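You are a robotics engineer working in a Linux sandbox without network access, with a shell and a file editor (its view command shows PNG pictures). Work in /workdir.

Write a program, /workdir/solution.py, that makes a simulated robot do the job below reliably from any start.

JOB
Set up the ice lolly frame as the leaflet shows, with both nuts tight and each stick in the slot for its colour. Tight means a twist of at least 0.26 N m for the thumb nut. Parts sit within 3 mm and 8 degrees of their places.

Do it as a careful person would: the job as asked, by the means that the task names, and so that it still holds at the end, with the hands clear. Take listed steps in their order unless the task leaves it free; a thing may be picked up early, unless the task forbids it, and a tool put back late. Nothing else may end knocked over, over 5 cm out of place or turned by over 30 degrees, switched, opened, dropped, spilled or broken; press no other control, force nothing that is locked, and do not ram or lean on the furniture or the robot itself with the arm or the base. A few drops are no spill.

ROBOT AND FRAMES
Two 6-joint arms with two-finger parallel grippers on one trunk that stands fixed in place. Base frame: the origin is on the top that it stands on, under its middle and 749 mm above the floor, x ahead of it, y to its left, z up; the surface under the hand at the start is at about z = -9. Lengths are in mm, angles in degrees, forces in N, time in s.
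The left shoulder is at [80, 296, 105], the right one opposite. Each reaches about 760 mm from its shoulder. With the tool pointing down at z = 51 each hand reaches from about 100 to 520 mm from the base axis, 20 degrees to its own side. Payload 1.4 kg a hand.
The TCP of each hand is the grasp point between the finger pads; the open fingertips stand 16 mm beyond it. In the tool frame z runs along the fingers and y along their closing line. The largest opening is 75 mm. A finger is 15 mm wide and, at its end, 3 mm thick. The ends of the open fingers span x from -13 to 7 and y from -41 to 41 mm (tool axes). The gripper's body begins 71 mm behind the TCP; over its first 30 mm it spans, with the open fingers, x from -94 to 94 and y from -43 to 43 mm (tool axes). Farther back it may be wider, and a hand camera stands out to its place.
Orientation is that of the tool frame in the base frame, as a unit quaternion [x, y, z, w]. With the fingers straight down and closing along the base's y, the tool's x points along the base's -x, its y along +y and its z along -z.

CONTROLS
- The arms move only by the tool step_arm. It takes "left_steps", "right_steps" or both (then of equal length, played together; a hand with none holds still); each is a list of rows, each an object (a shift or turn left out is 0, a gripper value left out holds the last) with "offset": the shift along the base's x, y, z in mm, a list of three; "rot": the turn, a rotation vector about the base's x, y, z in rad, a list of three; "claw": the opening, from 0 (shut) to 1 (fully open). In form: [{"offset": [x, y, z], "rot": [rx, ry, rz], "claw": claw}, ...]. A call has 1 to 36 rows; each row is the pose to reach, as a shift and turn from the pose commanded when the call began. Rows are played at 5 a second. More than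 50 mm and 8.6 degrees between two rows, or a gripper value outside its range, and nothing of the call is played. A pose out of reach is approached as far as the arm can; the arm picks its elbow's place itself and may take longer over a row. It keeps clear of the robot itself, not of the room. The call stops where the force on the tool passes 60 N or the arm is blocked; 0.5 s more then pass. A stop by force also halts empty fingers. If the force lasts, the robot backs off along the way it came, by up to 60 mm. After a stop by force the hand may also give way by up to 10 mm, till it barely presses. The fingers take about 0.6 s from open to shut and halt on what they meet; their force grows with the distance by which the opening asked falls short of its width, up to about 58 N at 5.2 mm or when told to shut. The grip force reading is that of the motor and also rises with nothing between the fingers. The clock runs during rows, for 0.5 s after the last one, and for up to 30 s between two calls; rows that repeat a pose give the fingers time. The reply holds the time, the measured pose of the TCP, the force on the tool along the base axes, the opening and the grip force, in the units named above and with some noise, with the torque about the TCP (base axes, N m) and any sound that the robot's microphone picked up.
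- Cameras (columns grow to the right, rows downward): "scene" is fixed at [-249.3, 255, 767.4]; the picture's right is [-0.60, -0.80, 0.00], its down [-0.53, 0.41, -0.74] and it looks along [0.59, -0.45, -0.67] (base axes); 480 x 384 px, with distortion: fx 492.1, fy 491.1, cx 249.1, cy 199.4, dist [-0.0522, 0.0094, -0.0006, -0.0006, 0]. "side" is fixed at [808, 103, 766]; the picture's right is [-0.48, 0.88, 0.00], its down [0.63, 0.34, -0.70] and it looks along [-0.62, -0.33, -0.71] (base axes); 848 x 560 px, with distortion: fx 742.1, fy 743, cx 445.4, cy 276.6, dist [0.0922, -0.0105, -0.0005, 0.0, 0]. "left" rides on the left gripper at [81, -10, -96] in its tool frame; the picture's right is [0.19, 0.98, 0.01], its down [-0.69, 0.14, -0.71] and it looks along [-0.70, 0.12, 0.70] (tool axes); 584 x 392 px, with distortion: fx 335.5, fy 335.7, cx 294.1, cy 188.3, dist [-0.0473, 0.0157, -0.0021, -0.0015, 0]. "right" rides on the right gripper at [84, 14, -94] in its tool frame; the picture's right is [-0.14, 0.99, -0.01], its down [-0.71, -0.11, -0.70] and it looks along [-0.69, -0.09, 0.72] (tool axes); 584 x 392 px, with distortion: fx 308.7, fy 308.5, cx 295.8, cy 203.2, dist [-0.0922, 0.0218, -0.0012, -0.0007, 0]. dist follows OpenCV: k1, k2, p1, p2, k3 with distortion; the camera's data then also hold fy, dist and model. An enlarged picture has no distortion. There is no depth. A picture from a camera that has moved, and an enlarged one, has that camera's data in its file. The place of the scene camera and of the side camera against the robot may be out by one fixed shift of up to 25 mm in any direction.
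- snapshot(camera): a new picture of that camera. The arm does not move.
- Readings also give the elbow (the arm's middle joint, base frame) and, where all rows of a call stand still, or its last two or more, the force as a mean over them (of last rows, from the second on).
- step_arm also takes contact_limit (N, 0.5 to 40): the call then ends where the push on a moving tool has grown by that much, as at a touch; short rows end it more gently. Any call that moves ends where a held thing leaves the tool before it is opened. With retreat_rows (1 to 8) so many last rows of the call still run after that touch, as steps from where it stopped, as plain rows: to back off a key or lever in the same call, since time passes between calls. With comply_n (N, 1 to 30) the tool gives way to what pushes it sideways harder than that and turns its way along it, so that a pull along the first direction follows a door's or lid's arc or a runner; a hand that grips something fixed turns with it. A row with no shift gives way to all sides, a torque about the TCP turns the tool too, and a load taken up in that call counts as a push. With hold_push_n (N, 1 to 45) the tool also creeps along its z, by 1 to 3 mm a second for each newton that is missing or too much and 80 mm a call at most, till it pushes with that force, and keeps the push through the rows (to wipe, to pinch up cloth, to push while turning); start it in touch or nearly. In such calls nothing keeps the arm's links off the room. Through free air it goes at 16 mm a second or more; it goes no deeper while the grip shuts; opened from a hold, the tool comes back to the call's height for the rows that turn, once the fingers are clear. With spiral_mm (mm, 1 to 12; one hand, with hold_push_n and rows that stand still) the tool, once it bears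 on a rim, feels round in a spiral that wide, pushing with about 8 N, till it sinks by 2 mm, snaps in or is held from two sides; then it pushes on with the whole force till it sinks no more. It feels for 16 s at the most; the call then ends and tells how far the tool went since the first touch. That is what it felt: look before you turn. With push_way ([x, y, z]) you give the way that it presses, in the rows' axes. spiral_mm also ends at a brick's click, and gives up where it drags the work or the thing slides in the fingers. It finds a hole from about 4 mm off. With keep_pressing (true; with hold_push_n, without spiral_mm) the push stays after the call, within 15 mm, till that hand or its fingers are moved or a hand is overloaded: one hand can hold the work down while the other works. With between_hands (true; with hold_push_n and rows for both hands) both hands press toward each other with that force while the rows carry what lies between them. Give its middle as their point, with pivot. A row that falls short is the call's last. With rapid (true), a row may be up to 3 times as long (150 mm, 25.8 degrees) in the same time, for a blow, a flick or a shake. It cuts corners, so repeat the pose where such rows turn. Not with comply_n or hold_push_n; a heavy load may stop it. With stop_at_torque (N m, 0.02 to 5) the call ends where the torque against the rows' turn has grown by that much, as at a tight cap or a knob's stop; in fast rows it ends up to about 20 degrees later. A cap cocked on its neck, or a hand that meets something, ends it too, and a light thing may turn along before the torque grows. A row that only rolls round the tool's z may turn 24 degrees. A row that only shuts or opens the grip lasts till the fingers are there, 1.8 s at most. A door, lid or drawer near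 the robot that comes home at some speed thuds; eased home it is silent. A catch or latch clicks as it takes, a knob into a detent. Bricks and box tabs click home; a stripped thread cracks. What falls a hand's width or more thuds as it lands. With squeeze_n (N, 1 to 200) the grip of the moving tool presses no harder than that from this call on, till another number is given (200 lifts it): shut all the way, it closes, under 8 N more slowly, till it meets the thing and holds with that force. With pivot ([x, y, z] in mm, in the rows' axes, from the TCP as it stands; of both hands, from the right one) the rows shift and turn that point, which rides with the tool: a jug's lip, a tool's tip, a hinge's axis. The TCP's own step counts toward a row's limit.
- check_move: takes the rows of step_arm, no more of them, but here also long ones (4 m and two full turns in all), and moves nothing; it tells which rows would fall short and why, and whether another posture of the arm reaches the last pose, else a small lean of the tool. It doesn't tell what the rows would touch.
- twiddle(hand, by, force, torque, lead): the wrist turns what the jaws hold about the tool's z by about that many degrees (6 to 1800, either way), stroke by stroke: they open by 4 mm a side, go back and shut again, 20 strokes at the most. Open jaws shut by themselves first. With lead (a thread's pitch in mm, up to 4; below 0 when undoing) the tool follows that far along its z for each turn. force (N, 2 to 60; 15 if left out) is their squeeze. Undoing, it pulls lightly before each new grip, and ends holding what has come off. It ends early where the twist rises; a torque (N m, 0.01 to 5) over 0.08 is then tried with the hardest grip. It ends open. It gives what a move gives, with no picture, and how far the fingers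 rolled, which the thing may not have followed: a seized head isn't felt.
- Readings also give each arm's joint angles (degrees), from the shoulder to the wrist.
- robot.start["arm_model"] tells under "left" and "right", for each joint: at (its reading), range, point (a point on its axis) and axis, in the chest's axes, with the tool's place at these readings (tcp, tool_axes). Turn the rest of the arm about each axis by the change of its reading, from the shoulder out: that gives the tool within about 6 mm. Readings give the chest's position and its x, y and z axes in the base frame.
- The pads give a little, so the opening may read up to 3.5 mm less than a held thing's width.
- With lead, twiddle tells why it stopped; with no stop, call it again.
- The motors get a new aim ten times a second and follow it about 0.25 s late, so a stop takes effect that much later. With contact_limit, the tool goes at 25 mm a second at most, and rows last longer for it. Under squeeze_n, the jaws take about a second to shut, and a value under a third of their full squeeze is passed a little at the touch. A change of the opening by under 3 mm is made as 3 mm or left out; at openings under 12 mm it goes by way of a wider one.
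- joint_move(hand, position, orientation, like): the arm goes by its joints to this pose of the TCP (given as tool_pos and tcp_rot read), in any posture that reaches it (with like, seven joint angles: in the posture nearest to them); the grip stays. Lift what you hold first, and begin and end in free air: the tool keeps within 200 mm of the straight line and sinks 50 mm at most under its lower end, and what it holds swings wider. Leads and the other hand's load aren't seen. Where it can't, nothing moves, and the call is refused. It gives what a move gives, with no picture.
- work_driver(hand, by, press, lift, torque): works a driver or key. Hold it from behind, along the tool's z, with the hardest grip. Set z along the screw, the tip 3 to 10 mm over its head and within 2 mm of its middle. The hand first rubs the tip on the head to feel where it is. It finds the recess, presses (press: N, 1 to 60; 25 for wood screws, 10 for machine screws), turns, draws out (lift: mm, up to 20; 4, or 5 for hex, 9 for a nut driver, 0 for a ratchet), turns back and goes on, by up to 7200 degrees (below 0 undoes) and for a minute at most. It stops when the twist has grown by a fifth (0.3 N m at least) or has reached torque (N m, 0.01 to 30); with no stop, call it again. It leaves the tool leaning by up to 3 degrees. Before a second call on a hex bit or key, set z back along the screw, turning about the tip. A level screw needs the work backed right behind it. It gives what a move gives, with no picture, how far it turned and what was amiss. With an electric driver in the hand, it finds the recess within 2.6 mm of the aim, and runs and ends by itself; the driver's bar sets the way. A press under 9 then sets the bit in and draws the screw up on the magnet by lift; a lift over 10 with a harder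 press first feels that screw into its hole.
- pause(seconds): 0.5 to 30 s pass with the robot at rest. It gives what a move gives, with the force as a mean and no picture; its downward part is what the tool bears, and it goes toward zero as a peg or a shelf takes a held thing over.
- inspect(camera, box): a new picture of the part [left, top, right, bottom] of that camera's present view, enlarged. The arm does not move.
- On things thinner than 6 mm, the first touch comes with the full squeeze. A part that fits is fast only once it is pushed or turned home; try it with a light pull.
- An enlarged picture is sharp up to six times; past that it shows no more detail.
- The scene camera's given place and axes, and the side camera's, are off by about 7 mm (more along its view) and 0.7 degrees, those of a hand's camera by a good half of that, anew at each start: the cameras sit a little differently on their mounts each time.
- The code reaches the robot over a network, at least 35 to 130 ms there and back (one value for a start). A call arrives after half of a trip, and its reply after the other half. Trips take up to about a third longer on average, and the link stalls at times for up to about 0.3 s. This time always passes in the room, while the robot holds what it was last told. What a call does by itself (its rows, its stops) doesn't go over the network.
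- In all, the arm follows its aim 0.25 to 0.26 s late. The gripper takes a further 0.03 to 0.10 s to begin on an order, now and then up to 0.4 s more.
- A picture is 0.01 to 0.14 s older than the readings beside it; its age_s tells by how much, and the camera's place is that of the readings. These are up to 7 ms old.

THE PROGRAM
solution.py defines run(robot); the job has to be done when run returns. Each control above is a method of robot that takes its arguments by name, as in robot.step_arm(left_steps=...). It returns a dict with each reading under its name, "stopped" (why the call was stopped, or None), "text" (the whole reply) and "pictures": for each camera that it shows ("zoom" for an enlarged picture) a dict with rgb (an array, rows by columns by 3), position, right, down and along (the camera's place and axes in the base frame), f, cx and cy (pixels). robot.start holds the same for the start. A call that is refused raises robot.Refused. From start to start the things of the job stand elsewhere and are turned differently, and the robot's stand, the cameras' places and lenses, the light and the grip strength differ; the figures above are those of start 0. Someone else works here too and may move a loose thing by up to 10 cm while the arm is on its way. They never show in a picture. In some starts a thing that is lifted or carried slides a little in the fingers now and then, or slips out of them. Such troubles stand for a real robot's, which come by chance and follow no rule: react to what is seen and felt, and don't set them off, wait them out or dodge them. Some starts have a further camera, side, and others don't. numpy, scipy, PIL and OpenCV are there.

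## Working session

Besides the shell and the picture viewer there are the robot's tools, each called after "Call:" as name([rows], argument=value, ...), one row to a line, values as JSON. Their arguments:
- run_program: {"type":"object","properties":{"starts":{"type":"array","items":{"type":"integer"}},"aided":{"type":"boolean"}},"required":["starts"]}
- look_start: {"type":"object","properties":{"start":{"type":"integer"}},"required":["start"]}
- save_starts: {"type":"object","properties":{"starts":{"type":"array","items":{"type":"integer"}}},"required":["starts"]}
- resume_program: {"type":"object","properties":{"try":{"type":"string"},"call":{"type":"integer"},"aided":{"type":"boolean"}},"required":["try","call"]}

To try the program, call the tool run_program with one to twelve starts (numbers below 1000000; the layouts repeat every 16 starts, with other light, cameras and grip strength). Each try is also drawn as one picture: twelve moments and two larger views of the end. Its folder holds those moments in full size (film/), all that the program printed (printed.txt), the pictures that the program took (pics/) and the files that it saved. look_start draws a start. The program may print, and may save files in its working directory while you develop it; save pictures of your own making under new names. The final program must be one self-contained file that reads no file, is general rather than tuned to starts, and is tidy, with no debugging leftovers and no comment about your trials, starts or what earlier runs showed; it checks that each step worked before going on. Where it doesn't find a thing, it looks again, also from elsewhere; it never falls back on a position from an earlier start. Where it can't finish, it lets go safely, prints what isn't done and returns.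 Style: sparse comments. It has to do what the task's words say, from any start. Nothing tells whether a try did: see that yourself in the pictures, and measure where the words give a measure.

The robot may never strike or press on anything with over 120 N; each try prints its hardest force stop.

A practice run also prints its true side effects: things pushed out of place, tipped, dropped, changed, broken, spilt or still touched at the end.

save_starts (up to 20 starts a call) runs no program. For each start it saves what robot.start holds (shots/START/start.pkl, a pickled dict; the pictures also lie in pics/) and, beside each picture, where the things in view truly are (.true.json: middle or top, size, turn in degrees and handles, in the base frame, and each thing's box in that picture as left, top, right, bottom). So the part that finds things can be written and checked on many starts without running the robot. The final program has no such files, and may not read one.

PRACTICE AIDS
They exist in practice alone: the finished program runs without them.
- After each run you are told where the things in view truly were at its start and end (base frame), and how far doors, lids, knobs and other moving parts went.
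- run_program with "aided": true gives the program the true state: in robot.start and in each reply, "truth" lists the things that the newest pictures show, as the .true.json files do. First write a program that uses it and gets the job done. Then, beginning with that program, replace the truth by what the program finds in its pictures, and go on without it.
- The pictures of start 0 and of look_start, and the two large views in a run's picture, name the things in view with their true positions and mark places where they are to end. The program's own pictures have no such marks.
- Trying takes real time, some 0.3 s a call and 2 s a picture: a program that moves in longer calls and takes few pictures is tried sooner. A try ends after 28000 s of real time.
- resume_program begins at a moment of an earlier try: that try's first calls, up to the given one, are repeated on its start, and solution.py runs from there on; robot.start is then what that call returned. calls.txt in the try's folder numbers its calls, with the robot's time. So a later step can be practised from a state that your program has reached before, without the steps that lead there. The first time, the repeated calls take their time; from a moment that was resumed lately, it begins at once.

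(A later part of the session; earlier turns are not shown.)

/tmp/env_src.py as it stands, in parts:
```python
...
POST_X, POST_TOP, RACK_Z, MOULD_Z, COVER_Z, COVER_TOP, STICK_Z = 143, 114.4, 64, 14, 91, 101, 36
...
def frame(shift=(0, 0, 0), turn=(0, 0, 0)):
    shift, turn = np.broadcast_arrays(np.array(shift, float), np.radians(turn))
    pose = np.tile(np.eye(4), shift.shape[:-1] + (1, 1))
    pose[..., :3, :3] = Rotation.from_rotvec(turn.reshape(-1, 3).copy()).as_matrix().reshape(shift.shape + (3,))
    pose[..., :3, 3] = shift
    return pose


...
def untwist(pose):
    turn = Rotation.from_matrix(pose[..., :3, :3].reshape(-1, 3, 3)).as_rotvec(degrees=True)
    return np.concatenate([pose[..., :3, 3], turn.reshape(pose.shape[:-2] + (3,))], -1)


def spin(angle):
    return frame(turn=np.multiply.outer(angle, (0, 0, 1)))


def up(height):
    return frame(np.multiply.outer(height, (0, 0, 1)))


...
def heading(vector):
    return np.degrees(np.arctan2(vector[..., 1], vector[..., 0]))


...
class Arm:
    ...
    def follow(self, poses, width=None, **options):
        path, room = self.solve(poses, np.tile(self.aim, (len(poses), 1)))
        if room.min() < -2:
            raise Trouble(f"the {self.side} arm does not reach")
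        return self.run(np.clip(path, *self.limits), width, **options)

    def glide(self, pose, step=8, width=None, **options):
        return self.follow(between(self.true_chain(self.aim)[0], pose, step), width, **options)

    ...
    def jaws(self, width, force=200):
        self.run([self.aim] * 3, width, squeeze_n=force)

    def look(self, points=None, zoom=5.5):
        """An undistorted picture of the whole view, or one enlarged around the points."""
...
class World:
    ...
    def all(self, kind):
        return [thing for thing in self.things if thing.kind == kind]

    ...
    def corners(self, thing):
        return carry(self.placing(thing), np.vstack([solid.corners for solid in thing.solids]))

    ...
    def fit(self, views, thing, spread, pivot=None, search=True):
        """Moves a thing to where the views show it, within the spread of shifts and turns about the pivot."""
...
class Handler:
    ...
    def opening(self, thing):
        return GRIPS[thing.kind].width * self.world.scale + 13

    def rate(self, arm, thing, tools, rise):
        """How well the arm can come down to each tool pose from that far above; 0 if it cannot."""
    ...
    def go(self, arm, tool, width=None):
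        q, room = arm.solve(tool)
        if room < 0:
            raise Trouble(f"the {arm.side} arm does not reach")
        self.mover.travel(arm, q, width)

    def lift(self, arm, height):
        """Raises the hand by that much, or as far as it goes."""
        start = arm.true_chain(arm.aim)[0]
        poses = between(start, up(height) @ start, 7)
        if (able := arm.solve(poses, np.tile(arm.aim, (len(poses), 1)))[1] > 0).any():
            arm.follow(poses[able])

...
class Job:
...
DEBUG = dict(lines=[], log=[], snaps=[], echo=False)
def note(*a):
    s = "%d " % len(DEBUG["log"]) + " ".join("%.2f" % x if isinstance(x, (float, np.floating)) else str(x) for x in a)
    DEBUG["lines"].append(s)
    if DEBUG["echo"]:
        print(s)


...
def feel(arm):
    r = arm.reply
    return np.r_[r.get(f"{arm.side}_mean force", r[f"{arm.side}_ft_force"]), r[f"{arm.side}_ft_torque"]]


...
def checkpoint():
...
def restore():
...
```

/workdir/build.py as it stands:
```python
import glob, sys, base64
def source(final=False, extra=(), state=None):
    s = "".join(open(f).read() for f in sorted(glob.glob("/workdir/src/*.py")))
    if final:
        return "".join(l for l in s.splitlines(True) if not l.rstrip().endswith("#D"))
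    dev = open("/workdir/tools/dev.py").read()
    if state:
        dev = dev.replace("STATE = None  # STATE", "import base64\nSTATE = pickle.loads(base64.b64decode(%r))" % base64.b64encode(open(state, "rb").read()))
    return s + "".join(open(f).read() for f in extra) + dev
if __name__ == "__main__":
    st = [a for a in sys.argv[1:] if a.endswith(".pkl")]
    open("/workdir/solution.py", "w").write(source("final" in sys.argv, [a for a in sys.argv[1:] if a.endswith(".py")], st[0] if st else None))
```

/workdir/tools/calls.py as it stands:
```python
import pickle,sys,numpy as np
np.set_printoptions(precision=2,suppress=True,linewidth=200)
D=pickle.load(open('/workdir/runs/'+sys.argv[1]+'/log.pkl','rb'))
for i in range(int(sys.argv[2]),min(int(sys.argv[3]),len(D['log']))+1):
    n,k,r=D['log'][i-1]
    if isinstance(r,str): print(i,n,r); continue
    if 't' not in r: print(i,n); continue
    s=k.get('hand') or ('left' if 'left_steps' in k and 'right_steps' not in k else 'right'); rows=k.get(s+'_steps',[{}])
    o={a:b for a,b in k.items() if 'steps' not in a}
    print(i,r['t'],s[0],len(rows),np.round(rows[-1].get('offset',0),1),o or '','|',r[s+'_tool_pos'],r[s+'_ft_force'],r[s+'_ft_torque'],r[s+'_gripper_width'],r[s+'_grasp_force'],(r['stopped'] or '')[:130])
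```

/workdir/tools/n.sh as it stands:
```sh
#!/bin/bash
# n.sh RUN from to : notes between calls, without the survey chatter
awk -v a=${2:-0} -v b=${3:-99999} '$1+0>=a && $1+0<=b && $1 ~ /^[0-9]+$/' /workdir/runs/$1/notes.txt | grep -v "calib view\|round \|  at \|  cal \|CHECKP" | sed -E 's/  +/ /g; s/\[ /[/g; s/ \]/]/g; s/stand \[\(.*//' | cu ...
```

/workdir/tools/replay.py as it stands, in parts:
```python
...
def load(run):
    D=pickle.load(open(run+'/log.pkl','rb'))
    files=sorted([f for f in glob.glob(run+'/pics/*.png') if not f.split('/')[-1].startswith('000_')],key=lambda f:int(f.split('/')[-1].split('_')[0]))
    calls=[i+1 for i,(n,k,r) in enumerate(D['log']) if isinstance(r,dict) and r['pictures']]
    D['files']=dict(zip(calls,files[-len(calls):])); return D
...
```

```bash
cd /workdir && tools/n.sh 013_start2 0 999 250; python3 tools/calls.py 013_start2 18 42 | grep -v inspect
```

```text
4 [np.float64(0.3146183349417987), np.float64(0.33175709710007106)]
4 pick nut right [214.25 -487.1 0. 0. -0. 0.06] tilt 10.00
6 sight nut 0.95 [1.57 0.22 1.27 -0. 0. 0.]
8 sight nut 0.94 [0.12 -0.17 -0.22 0. -0. -0.]
10 sight nut 0.89 [-0.13 -0.15 0.06 -0. -0. 0.]
12 settle 2 [0.46 0.1 0.02 0.52 0.12 -0.]
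13 shut 26.70 [0.05 -0.52 0.11 0.49 0.09 -0.18] [0.02 0.63 0. 0.01 0. 0.02]
15 hold nut 26.70 0.88 [-0.29 0.24 -0.39 0.06 -0.08 -0.01] [0.57 0.16 0.63 0.37 0.43 0.69]
15 T picked [('stand', [353.0, -184.0, 59.0], -85.0, 0, {'foot_top_z': [0.0, 118.0]}), ('b nut', [220.0, -489.0, 53.0], -82.0, 0, {'foot_top_z': [44.0, 61.0]})]
15 [0. 0. 0. 0.08 0.14 0.18 0.21 0.23 0.24 0.25 0.26 0.26 0.27 0.27 0.27 0.27 0.27 0.27 0.27 0.27 0.26 0.26 0.25 0.24 0.22 0.19 0.15 0. 0. 0. 0. 0. 0. 0. 0. 0.] [145.63 135.35 125.09 114.83 104.61 94.43 84.3 74.25 64.29 54.42 44.66 34.99 25.4 15.87 6
15 run 23 26
17 hold nut 26.70 0.95 [0.12 0.04 -0.65 0.08 0.06 -0.01] [0.58 0.16 0.63 0.42 0.44 0.69]
18 stand 0.79 [0.91 -0.54 0.48 -0. 0.01 0.01] [0.05 0.18 0.22 0.02 0.02 0.02]
21 settle 2 [0.04 -0.22 0.26]
22 T over [('stand', [353.0, -184.0, 59.0], -85.0, 0, {'foot_top_z': [0.0, 118.0]}), ('b nut', [365.0, -332.0, 128.0], 93.0, 1, {'foot_top_z': [119.0, 136.0]})]
23 stopped right stopped in row 19 (right hand): the force on the tool changed by as much as was asked; the commanded pose now lies on the row's line, as far along as the tool got
24 touch [-0.07 0.15 -6.19 -0.27 0.67 -0.01] [3.57 -0.17 1.09 -0.05 0.37 -0.01]
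25 hold nut 26.70 0.93 [-0.25 -0.02 0.27 -0.26 0.32 0.05] [0.6 0.16 0.64 0.43 0.44 0.69]
25 T touch [('stand', [353.0, -184.0, 59.0], -85.0, 0, {'foot_top_z': [0.0, 119.0]}), ('b nut', [365.0, -332.0, 120.0], 92.0, 0, {'foot_top_z': [111.0, 128.0]})]
26 turn 30 [-0.83 -0.02 -6.69 -0.1 0.3 -29.5] [4. -1.3 3.2 -0.05 -0.02 0.08]
27 T turn [('stand', [353.0, -184.0, 59.0], -85.0, 0, {'foot_top_z': [0.0, 118.0]}), ('b nut', [366.0, -332.0, 119.0], 63.0, 0, {'foot_top_z': [111.0, 128.0]})]
28 turn 60 [-0.85 -0.57 -7.03 0.05 0.49 -59.54] [-3.8 -0.2 -3.8 0.11 0. 0.08]
29 T turn [('stand', [353.0, -184.0, 59.0], -85.0, 0, {'foot_top_z': [0.0, 118.0]}), ('b nut', [366.0, -332.0, 119.0], 32.0, 0, {'foot_top_z': [111.0, 128.0]})]
30 turn 90 [-0.97 -0.47 -6.83 -0.05 0.61 -89.23] [1.2 -0.7 -1.1 0.07 -0.04 0.06]
31 T turn [('stand', [353.0, -184.0, 59.0], -85.0, 0, {'foot_top_z': [0.0, 118.0]}), ('b nut', [366.0, -332.0, 119.0], 3.0, 0, {'foot_top_z': [111.0, 128.0]})]
32 turn 120 [-1.21 -0.05 -6.94 -0.28 1.01 -119.61] [-0.8 0.2 2. 0.01 0.14 0.08]
33 T turn [('stand', [353.0, -184.0, 59.0], -85.0, 0, {'foot_top_z': [0.0, 118.0]}), ('b nut', [366.0, -332.0, 119.0], -28.0, 0, {'foot_top_z': [111.0, 127.0]})]
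34 turn 150 [-1.13 0.05 -6.81 -0.5 0.95 -149.35] [0.7 -1.2 0.7 0.14 -0.42 0.]
35 T turn [('stand', [353.0, -184.0, 59.0], -85.0, 0, {'foot_top_z': [0.0, 118.0]}), ('b nut', [366.0, -332.0, 119.0], -58.0, 0, {'foot_top_z': [111.0, 127.0]})]
36 turn 180 [-1.14 0.05 -7.05 -0.64 1.08 -179.42] [-4. 0.6 -3.2 -0.12 -0.09 0.03]
37 T turn [('stand', [353.0, -184.0, 59.0], -85.0, 0, {'foot_top_z': [0.0, 118.0]}), ('b nut', [366.0, -332.0, 119.0], -88.0, 0, {'foot_top_z': [111.0, 127.0]})]
38 turn 210 [-1.22 0.26 -7.14 0.61 -0.69 150.56] [2.2 -0.9 1.4 -0.2 -0.42 0.07]
39 T turn [('stand', [353.0, -184.0, 59.0], -85.0, 0, {'foot_top_z': [0.0, 118.0]}), ('b nut', [366.0, -332.0, 119.0], -118.0, 0, {'foot_top_z': [110.0, 127.0]})]
42 T free [('stand', [353.0, -184.0, 59.0], -85.0, 0, {'foot_top_z': [0.0, 118.0]}), ('b nut', [366.0, -332.0, 119.0], -118.0, 0, {'foot_top_z': [110.0, 127.0]})]
42 real 97.71 cpu 2.46
19 466.9 r 5 [-0.9  0.9 -8.1]  | [366.8, -332.4, 140.3] [1.8, -0.4, 1.7] [-0.02, 0.05, -0.03] 26.7 25.1 
20 468.0 r 2 [0.4 0.2 0. ]  | [367.2, -332.2, 140.3] [1.0, -0.2, 1.2] [-0.03, 0.02, 0.01] 26.7 25.4 
21 469.0 r 2 [ 0.2  0.1 -0. ]  | [367.7, -331.7, 140.1] [0.4, -0.3, 1.2] [-0.06, -0.01, 0.0] 26.7 24.8 
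23 473.5 r 21 [ -0.6  -0.3 -10. ] {'contact_limit': 7} | [367.7, -332.6, 132.2] [-0.5, -0.4, -1.2] [0.04, 0.41, 0.03] 26.7 25.6 stopped in row 19 (right hand): the force on the tool changed by as much as was asked; the commanded pose now lies on the row's li
24 474.8 r 3 [0. 0. 0.]  | [367.7, -332.3, 132.2] [3.3, -0.3, 1.1] [-0.05, 0.37, -0.01] 26.7 26.2 
26 476.5 r 4 [-0.8 -1.  -0.9]  | [367.6, -333.3, 131.8] [4.0, -1.3, 3.2] [-0.05, -0.02, 0.08] 26.7 25.9 
28 478.0 r 4 [-1.4 -0.4 -0.1]  | [366.3, -333.3, 131.6] [-3.8, -0.2, -3.8] [0.11, 0.0, 0.08] 26.7 25.9 
30 479.6 r 4 [-1.5  0.3 -0.2]  | [364.9, -333.5, 131.6] [1.2, -0.7, -1.1] [0.07, -0.04, 0.06] 26.7 26.1 
32 481.1 r 4 [-1.1  0.9 -0.2]  | [363.9, -332.9, 131.3] [-0.8, 0.2, 2.0] [0.01, 0.14, 0.08] 26.7 25.5 
34 483.1 r 4 [-0.5  1.3 -0.3]  | [363.4, -331.7, 131.2] [0.7, -1.2, 0.7] [0.14, -0.42, 0.0] 26.5 27.5 
36 484.7 r 4 [ 0.3  1.4 -0.2]  | [363.7, -330.3, 130.8] [-4.0, 0.6, -3.2] [-0.12, -0.09, 0.03] 26.5 27.4 
38 486.2 r 4 [ 0.9  1.1 -0.2]  | [364.7, -329.5, 130.6] [2.2, -0.9, 1.4] [-0.2, -0.42, 0.07] 26.5 28.0 
40 487.8 r 3 [0. 0. 0.] {'squeeze_n': 200} | [363.4, -329.0, 130.2] [1.6, -0.3, 0.9] [0.0, 0.01, 0.05] 40.5 0.1 
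41 489.0 r 3 [ 0.1 -0.  15. ]  | [362.8, -328.4, 144.7] [-3.3, -0.2, -1.7] [-0.02, -0.02, -0.04] 40.5 0.1 
```

View /workdir/runs/013_start2/film.png

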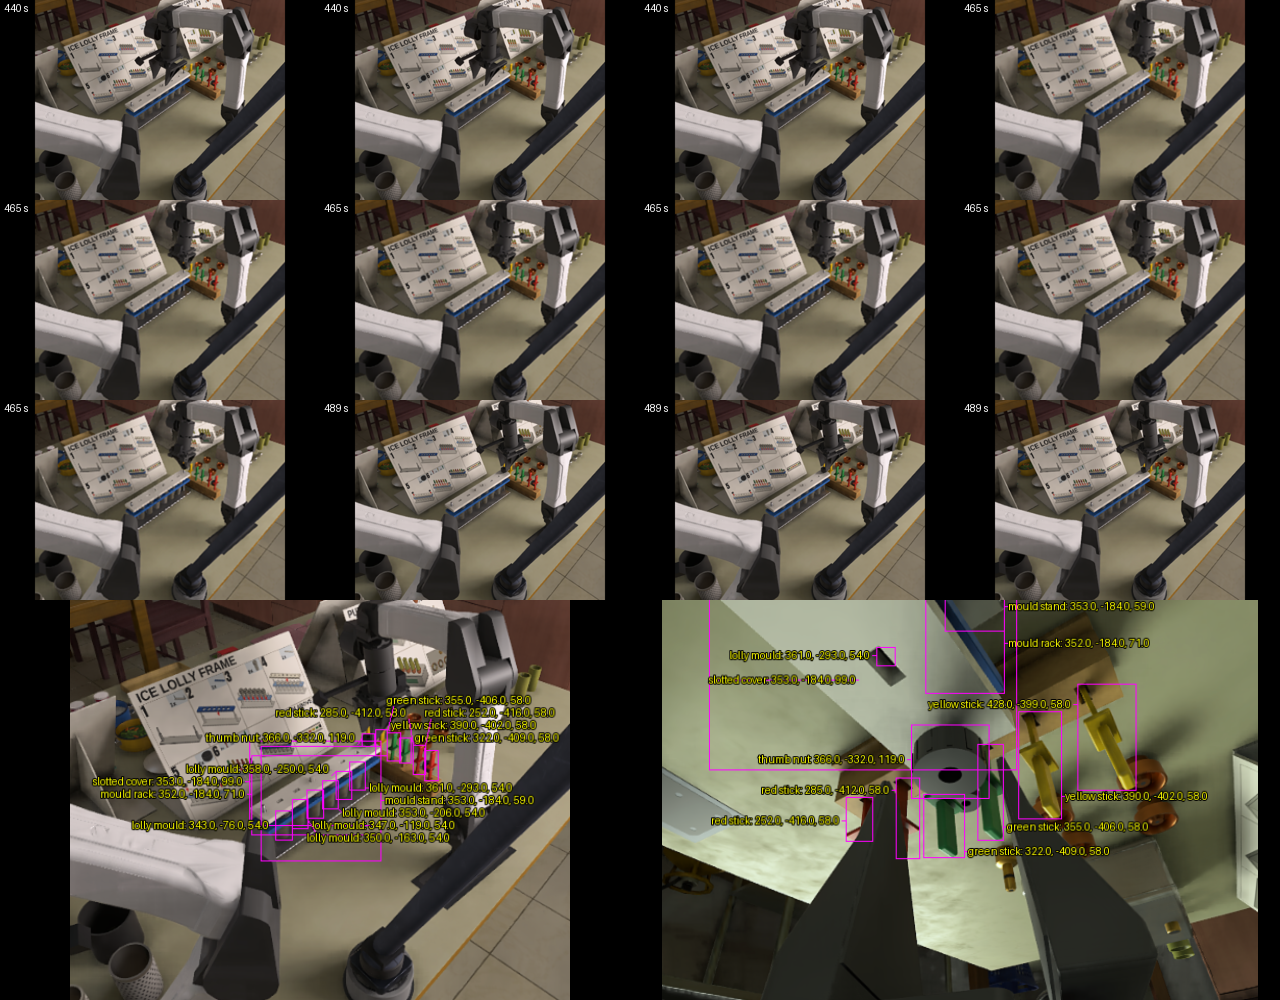

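```bash
cd /workdir && export OMP_NUM_THREADS=1 && ls runs/013_start2 && cat > exp/nut2.py <<'E'


def tr(tag):
    r = DEBUG["log"][-1][2]
    note("   T", tag, [(t["name"][-3:], t["centre"], t["yaw"], t["foot_top_z"]) for t in r.get("truth", []) if t["name"][-3:] in ("nut", "and")])


def run(robot):
    job = Job(robot)
    restore()
    w, arm, h = job.world, job.arm, job.handler
    stand = w.all("stand")[0]
    seat = frame(np.multiply((POST_X, 0, COVER_TOP), w.scale))
    nut = [t for t in w.all("nut") if t.base][0]
    nut.seat = seat @ up(nut.seat[2, 3] - seat[2, 3])
    grasps = h.grasps("nut", 0)
    ok = h.rate(arm, nut, nut.pose @ grasps, 2) > 0
    runs = []
    for i in range(36):
        if ok[i] and not ok[(i + 1) % 36]:
            n = 0
            while ok[(i - n - 1) % 36]:
                n += 1
            runs.append((n, i))
    n, i = max(runs)
    note("run", n, i)
    g = grasps[i]
    h.go(arm, up(15) @ nut.pose @ g)
    for stroke in range(14):
        q = w.fit([arm.look(w.corners(nut))], nut, (1, 1, 1, .01, .01, .01))
        note("nut", q, untwist(inv(seat) @ nut.seat), nut.sd); tr("start")
        arm.glide(nut.pose @ g, 4)
        arm.jaws(0, 30)
        note("  shut", arm.width, feel(arm))
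        a = np.linspace(0, n * 10, n * 10 // 8 + 2)[1:]
        stop = arm.follow(nut.pose @ up(-a / 360 * 1.25) @ spin(-a) @ g, stop_at_torque=0.2)
        done = -heading((inv(nut.pose) @ arm.pose @ inv(g))[:3, 0]) % 360
        note("  stroke", done, stop, untwist(inv(nut.pose) @ arm.pose @ inv(g)), feel(arm))
        if stop and nut.seat[2, 3] - seat[2, 3] < 1.5:
            checkpoint()
            arm.jaws(0, 200)
            for k in range(0, 120, 3):
                if done + k > n * 10:
                    break
                arm.follow((nut.pose @ up(-done / 360 * 1.25) @ spin(-done - k) @ g)[None].repeat(3, 0))
                note("  more", k, untwist(inv(nut.pose) @ arm.pose @ inv(g)), feel(arm))
                arm.look(w.corners(nut)); tr("more")
            done = min(done + k, n * 10)
            if k > 60:
                break
        arm.jaws(h.opening(nut))
        a = np.linspace(done, 0, int(done) // 8 + 2)[1:]
        nut.pose = nut.pose @ up(-done / 360 * 1.25)
        arm.follow(nut.pose @ spin(-a) @ g)
    arm.jaws(h.opening(nut))
    h.lift(arm, 15)
E
python3 build.py runs/013_start2/state_309.pkl exp/nut2.py
```

```text
calls.txt
film
film.png
log.pkl
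notes.txt
pics
printed.txt
solution.py
state_292.pkl
state_309.pkl
```

Call:
resume_program(try="013_start2", call=309, aided=true)

```text
start 2: the program ran to its end; ended at 790 s after 130 calls; force stops 0; side effects: the hand isn't clear of lolly guide; picture: runs/014_start2/film.png
truly, at the start (base frame, mm): mould stand middle [353.0, -184.0, 59.0], turned -85.0 degrees; mould rack middle [215.0, -189.0, 5.0], turned -75.0 degrees; slotted cover middle [442.0, -134.0, 5.0], turned -82.0 degrees; lolly mould middle [194.0, 17.0, 40.0], turned -78.0 degrees; green stick middle [322.0, -409.0, 58.0], turned -84.0 degrees; lolly mould middle [151.0, 81.0, 40.0], turned -85.0 degrees; yellow stick middle [390.0, -402.0, 58.0], turned -84.0 degrees; lolly mould middle [282.0, 22.0, 40.0], turned -96.0 degrees; red stick middle [252.0, -416.0, 58.0], turned -84.0 degrees; lolly mould middle [210.0, 114.0, 40.0], turned -73.0 degrees; red stick middle [285.0, -412.0, 58.0], turned -84.0 degrees; lolly mould middle [350.0, 44.0, 40.0], turned -88.0 degrees; yellow stick middle [428.0, -399.0, 58.0], turned -84.0 degrees; lolly mould middle [318.0, 113.0, 40.0], turned -81.0 degrees; green stick middle [355.0, -406.0, 58.0], turned -84.0 degrees; thumb nut middle [219.0, -489.0, 8.0], turned -82.0 degrees
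truly, at the end (base frame, mm): mould stand middle [380.0, -198.0, 59.0], turned -120.0 degrees; mould rack middle [379.0, -198.0, 71.0], turned 60.0 degrees; slotted cover middle [379.0, -199.0, 107.0], turned -120.0 degrees; lolly mould middle [325.0, -293.0, 54.0], turned -161.0 degrees; green stick middle [322.0, -409.0, 58.0], turned -84.0 degrees; lolly mould middle [346.0, -255.0, 54.0], turned -128.0 degrees; yellow stick middle [390.0, -402.0, 58.0], turned -84.0 degrees; lolly mould middle [367.0, -217.0, 54.0], turned -149.0 degrees; red stick middle [252.0, -416.0, 58.0], turned -84.0 degrees; lolly mould middle [411.0, -141.0, 54.0], turned -15.0 degrees; red stick middle [285.0, -412.0, 58.0], turned -84.0 degrees; lolly mould middle [389.0, -179.0, 54.0], turned -103.0 degrees; yellow stick middle [428.0, -399.0, 58.0], turned -84.0 degrees; lolly mould middle [432.0, -103.0, 54.0], turned -127.0 degrees; green stick middle [355.0, -406.0, 58.0], turned -84.0 degrees; thumb nut middle [306.0, -327.0, 112.0], turned 161.0 degrees
```

```bash
cd /workdir && awk '$1+0<=100' runs/014_start2/notes.txt | sed -E 's/  +/ /g; s/\[ /[/g; s/ \]/]/g; s/\.0([],)])/\1/g' | cut -c1-150; grep -n SOUND runs/014_start2/notes.txt
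```

```text
4 run 24 20
6 nut 0.96 [-0.42 0.4 6.18 -0. -0. -0.] [0.18 0.04 0.24 0.01 0.01 0.01]
6 T start [('and', [353, -184, 59], -85, [0, 118]), ('nut', [366, -332, 119], -118, [110, 127])]
8 shut 26.90 [1.53 -0.15 0.73 -0.03 0.05 -0.02]
9 stroke 239.72 False [1.03 -0.76 -1.36 -0.73 0.03 120.28] [0.5 -2.2 0.4 -0.15 -0.16 0.1]
12 nut 0.96 [0.24 0.02 5.37 -0. -0. -0.] [0.18 0.04 0.21 0.01 0.01 0.01]
12 T start [('and', [353, -184, 59], -85, [0, 118]), ('nut', [365, -332, 118], 3, [110, 126])]
14 shut 26.90 [1.9 0.38 0.92 -0.21 0.34 -0.07]
15 stroke 239.72 False [1.24 -1.36 -1.43 -0.69 0.14 120.28] [2.1 -2. 2.4 -0.09 -0.12 0.09]
18 nut 0.91 [0.31 -0.21 4.44 0. -0. -0.] [0.19 0.04 0.21 0.01 0.01 0.01]
18 T start [('and', [353, -184, 59], -85, [0, 118]), ('nut', [365, -332, 117], 124, [109, 125])]
20 shut 26.70 [1.29 0.28 0.23 -0.01 0.07 0.]
21 stroke 239.22 False [1. -0.71 -1.3 -0.69 0.15 120.78] [2.7 -0.3 2.2 -0.2 -0.13 0.06]
24 nut 0.93 [-0.12 0.13 3.78 -0. -0. -0.] [0.18 0.04 0.21 0.01 0.01 0.01]
24 T start [('and', [353, -184, 59], -85, [0, 118]), ('nut', [365, -332, 116], -114, [108, 125])]
26 shut 26.70 [0.39 -0.44 0.4 -0.08 0.37 -0.05]
27 stroke 239.22 False [1.18 -1.07 -0.46 -0.75 -0.14 120.78] [3.6 -1.4 2.3 -0.21 -0.05 0.05]
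30 nut 0.89 [0.41 -0.57 2.76 -0. -0. -0.] [0.18 0.04 0.21 0.01 0.01 0.01]
30 T start [('and', [353, -184, 59], -85, [0, 118]), ('nut', [365, -332, 115], 8, [107, 124])]
32 shut 26.50 [0.02 0.44 0.65 0.04 -0.15 0.02]
33 stroke 239.44 False [1.59 -0.7 -1.34 -0.61 -0.28 120.56] [4.2 -0.9 2.7 -0.18 0.29 0.06]
36 nut 0.91 [0.46 -0.51 1.66 -0. -0. -0.] [0.18 0.04 0.2 0.01 0.01 0.01]
36 T start [('and', [352, -184, 59], -85, [0, 118]), ('nut', [365, -332, 115], 129, [106, 123])]
38 shut 26.20 [1.73 0.47 0.95 0.02 0.09 -0.03]
39 stroke 239.90 False [0.68 -0.59 -0.96 -0.61 -0.28 120.1] [5.5 -1.6 3.2 -0.02 0.35 0.07]
42 nut 0.96 [0.31 -0.9 0.86 -0. -0. -0.] [0.18 0.04 0.2 0.01 0.01 0.01]
42 T start [('and', [352, -184, 59], -85, [0, 118]), ('nut', [364, -332, 114], -111, [105, 122])]
44 shut 26.20 [0.62 0.29 0.86 0.1 -0.28 0.06]
45 stroke 239.07 False [1.01 -0.59 -0.53 -0.88 -0.05 120.93] [0.4 -1.3 1.4 -0.04 -0.32 0.07]
48 nut 0.98 [0.54 -0.57 0.03 -0. -0. -0.] [0.18 0.04 0.2 0.01 0.01 0.01]
48 T start [('and', [352, -184, 59], -85, [0, 118]), ('nut', [364, -332, 113], 11, [104, 121])]
50 shut 26.20 [0.94 0.48 0.96 -0.08 0.41 -0.04]
51 stopped right stopped in row 26 (right hand): the torque grew by the amount asked; the commanded pose is now the measured one
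51 stroke 185.92 True [2.39 0.32 -0.67 -1.97 -1.19 174.07] [-3.2 1.1 -0.1 -0.06 -0.16 -0.02]
51 CHECKPOINT 360
53 more 0 [1.72 0.29 -0.57 -0.93 -0.03 174.19] [-5.25 1.09 -0.26 -0.1 -0.45 0.]
54 T more [('and', [352, -184, 59], -85, [0, 119]), ('nut', [364, -332, 112], -170, [104, 121])]
55 more 3 [2.12 0.23 -0.51 -0.94 0.37 172.05] [-1.6 0.84 0.37 -0.17 -0.45 0.1]
56 T more [('and', [352, -184, 59], -85, [0, 119]), ('nut', [364, -332, 112], -172, [104, 121])]
57 more 6 [1.89 -0.11 -0.88 -0.86 0.11 169.61] [-1.15 -1.25 1.15 -0.18 -0.44 0.24]
58 T more [('and', [352, -184, 59], -85, [0, 118]), ('nut', [364, -332, 112], -174, [104, 120])]
59 more 9 [2.11 -0.45 -0.87 -0.65 0.18 169.43] [1.76 -0.6 2.61 -0.15 -0.11 0.62]
60 T more [('and', [352, -184, 59], -85, [0, 118]), ('nut', [364, -332, 112], -174, [104, 120])]
61 more 12 [1.61 -2.68 -0.99 -0.8 0.09 168.] [2.11 -1.52 2.78 -0.19 -0.29 0.91]
62 T more [('and', [353, -183, 59], -87, [0, 118]), ('nut', [361, -332, 112], -176, [104, 120])]
63 more 15 [0.17 -3.08 -0.8 -0.46 0.29 163.82] [1.03 -0.79 1.92 -0.06 -0.41 0.62]
64 T more [('and', [362, -181, 59], -91, [0, 119]), ('nut', [361, -330, 112], -180, [104, 121])]
65 more 18 [-0.96 -3.26 -0.71 -0.03 0.33 160.73] [1.41 0.97 1.11 -0.18 -0.35 0.65]
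66 T more [('and', [370, -180, 59], -94, [0, 119]), ('nut', [360, -329, 112], 177, [104, 121])]
67 more 21 [-2.45 -3.1 -0.43 0.33 0.54 157.59] [1.67 -0.3 0.93 -0.1 -0.44 0.69]
68 T more [('and', [377, -180, 59], -96, [0, 119]), ('nut', [361, -327, 112], 175, [104, 121])]
69 more 24 [-3.2 -3.56 -0.85 0.73 0.54 154.59] [0.83 0.87 0.6 -0.26 -0.42 0.58]
70 T more [('and', [384, -180, 59], -99, [0, 119]), ('nut', [360, -326, 112], 172, [104, 121])]
71 more 27 [-3.84 -3.22 -0.77 0.89 0.63 151.94] [1.32 1.59 0.44 -0.21 -0.38 0.65]
72 T more [('and', [390, -180, 59], -102, [0, 119]), ('nut', [360, -326, 112], 169, [104, 121])]
73 more 30 [-4.61 -2.79 -0.59 1.21 0.78 148.93] [1.68 1.94 1.01 -0.25 -0.37 0.63]
74 T more [('and', [398, -181, 59], -104, [0, 119]), ('nut', [361, -325, 112], 167, [104, 121])]
75 more 33 [-5.49 -3.05 -0.53 1.4 0.63 145.94] [0.65 1.25 0.15 0.05 -0.46 0.71]
76 T more [('and', [405, -182, 59], -107, [0, 119]), ('nut', [361, -324, 112], 164, [104, 121])]
77 more 36 [-5.79 -3.55 -0.86 1.33 0.57 144.82] [1.48 -1.27 -0.05 0.26 -0.48 0.92]
78 T more [('and', [406, -182, 59], -108, [0, 119]), ('nut', [360, -323, 112], 163, [104, 121])]
79 more 39 [-6.72 -5.23 -0.66 1.41 0.96 143.07] [0.92 -0.47 -0.02 0.04 -0.44 1.2]
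80 T more [('and', [406, -181, 59], -109, [0, 119]), ('nut', [359, -322, 112], 162, [104, 121])]
81 more 42 [-8.12 -6.36 -0.68 1.8 1.27 139.95] [-1.02 0.39 -0.35 -0.01 -0.41 1.14]
82 T more [('and', [411, -182, 59], -111, [0, 119]), ('nut', [358, -321, 113], 160, [104, 121])]
83 more 45 [-7.46 -7.35 -0.68 1.28 1.28 136.93] [0.81 -1.74 -0.1 0.33 -0.56 1.2]
84 T more [('and', [411, -182, 59], -112, [0, 119]), ('nut', [357, -321, 112], 160, [104, 121])]
85 more 48 [-7.45 -8.19 -0.73 1.3 1.17 133.51] [-0.1 -1.11 0.64 0.24 -0.47 1.1]
86 T more [('and', [411, -182, 59], -112, [0, 119]), ('nut', [357, -321, 112], 160, [104, 121])]
87 more 51 [-7.77 -7.48 -0.83 1.53 1.51 130.35] [-4.12 1.04 0.26 -0.08 -0.36 1.07]
88 T more [('and', [411, -182, 59], -112, [0, 119]), ('nut', [357, -321, 113], 160, [104, 121])]
89 more 54 [-8.16 -6.55 -0.68 1.45 1.98 125.77] [-1.64 -1.39 0.79 0.26 -0.5 0.81]
90 T more [('and', [411, -182, 60], -112, [0, 120]), ('nut', [358, -321, 113], 160, [104, 121])]
93 nut 0.19 [1.78 2.4 -2.32 -0. -0. -0.] [0.42 0.19 0.48 0.01 0.01 0.01]
93 T start [('and', [401, -207, 59], -111, [0, 118]), ('nut', [347, -346, 112], 161, [104, 120])]
95 shut 0.00 [0.65 2.39 2.48 0.03 -0.02 -0.01]
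96 stroke 239.89 False [2.68 7.1 -0.6 0.85 -1.76 120.09] [4.5 -1.6 1.8 -0.06 0.03 0.1]
99 nut 0.13 [1.01 -0.74 -2.88 -0. -0. 0.] [0.68 0.29 0.61 0.01 0.01 0.01]
99 T start [('and', [390, -203, 59], -115, [0, 118]), ('nut', [327, -338, 112], 156, [104, 120])]
```

```bash
cd /workdir
ls shots | head -30 | tr '\n' ' '; ls shots/3 shots/3/pics; python3 -c "
import json;print(json.load(open('/workdir/shots/3/pics/000_scene.true.json')))" | cut -c1-600; cat tools/replay.py
```

```text
0 1 10 11 12 13 14 15 16 17 18 19 2 20 21 22 23 24 25 26 27 28 29 3 30 31 32 35 36 4 shots/3:
pics
start.pkl

shots/3/pics:
000_left.json
000_left.png
000_left.true.json
000_right.json
000_right.png
000_right.true.json
000_scene.json
000_scene.png
000_scene.true.json
000_side.json
000_side.png
000_side.true.json
{'time_s': 0.0, 'things': [{'name': 'mould stand', 'centre': [353.0, 108.0, 48.0], 'size': [297.0, 65.0, 109.0], 'yaw': -106.0, 'tilt': 0, 'foot_top_z': [-7.0, 102.0], 'box': [222, 124, 302, 224]}, {'name': 'mould rack', 'centre': [227.0, 152.0, -2.0], 'size': [297.0, 46.0, 10.0], 'yaw': -110.0, 'tilt': 0, 'foot_top_z': [-7.0, 3.0], 'box': [186, 160, 251, 247]}, {'name': 'slotted cover', 'centre': [446.0, 101.0, -2.0], 'size': [297.0, 46.0, 10.0], 'yaw': -102.0, 'tilt': 0, 'foot_top_z': [-7.0, 3.0], 'box': [245, 128, 324, 202]}, {'name': 'lolly mould', 'centre': [246.0, 366.0, 30.0], 'size': [
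import pickle, glob, sys, numpy as np
from PIL import Image
sys.path.append('/workdir')
class End(BaseException): pass
def load(run):
    D=pickle.load(open(run+'/log.pkl','rb'))
    files=sorted([f for f in glob.glob(run+'/pics/*.png') if not f.split('/')[-1].startswith('000_')],key=lambda f:int(f.split('/')[-1].split('_')[0]))
    calls=[i+1 for i,(n,k,r) in enumerate(D['log']) if isinstance(r,dict) and r['pictures']]
    D['files']=dict(zip(calls,files[-len(calls):])); return D
class Replay:
    class Refused(Exception): pass
    def __init__(s,run,stop=10**9): s.D=load(run); s.start=s.D['start']; s.i=0; s.stop=min(stop,len(s.D['log']))
    def __getattr__(s,n):
        def f(**k):
            if s.i>=s.stop: raise End('end')
            m,a,r=s.D['log'][s.i]; s.i+=1
            if m!=n: raise End(f'diverged at {s.i}: {n} vs {m}')
            if isinstance(r,str): raise s.Refused(r)
            return dict(r,pictures={c:dict(p,rgb=np.array(Image.open(s.D['files'][s.i]).convert('RGB'))) for c,p in r['pictures'].items()})
        return f
def replay(run,stop=10**9,new=False,echo=True,patch=None):
    import build
    src=build.source() if new else open(run+'/solution.py').read()
    st=[l for l in open(run+'/solution.py') if l.startswith('STATE = pickle')]
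    if st: src=src.replace('STATE = None  # STATE','import base64\n'+st[0])
    open('/tmp/replayed.py','w').write(src)
    G={'__name__':'sol'}; exec(compile(src,'/tmp/replayed.py','exec'),G); G['DEBUG']['echo']=True
    if not echo: G['note']=lambda *a:None
    if patch: patch(G)
    try: G['run'](Replay(run,stop))
    except End as e:
        print(e); tb=e.__traceback__; G['frames']={}
        while tb: G['frames'][tb.tb_frame.f_code.co_name]=tb.tb_frame.f_locals; tb=tb.tb_next
    return G
if __name__=='__main__': replay(sys.argv[1],int(sys.argv[2]) if len(sys.argv)>2 else 10**9,'new' in sys.argv)
```

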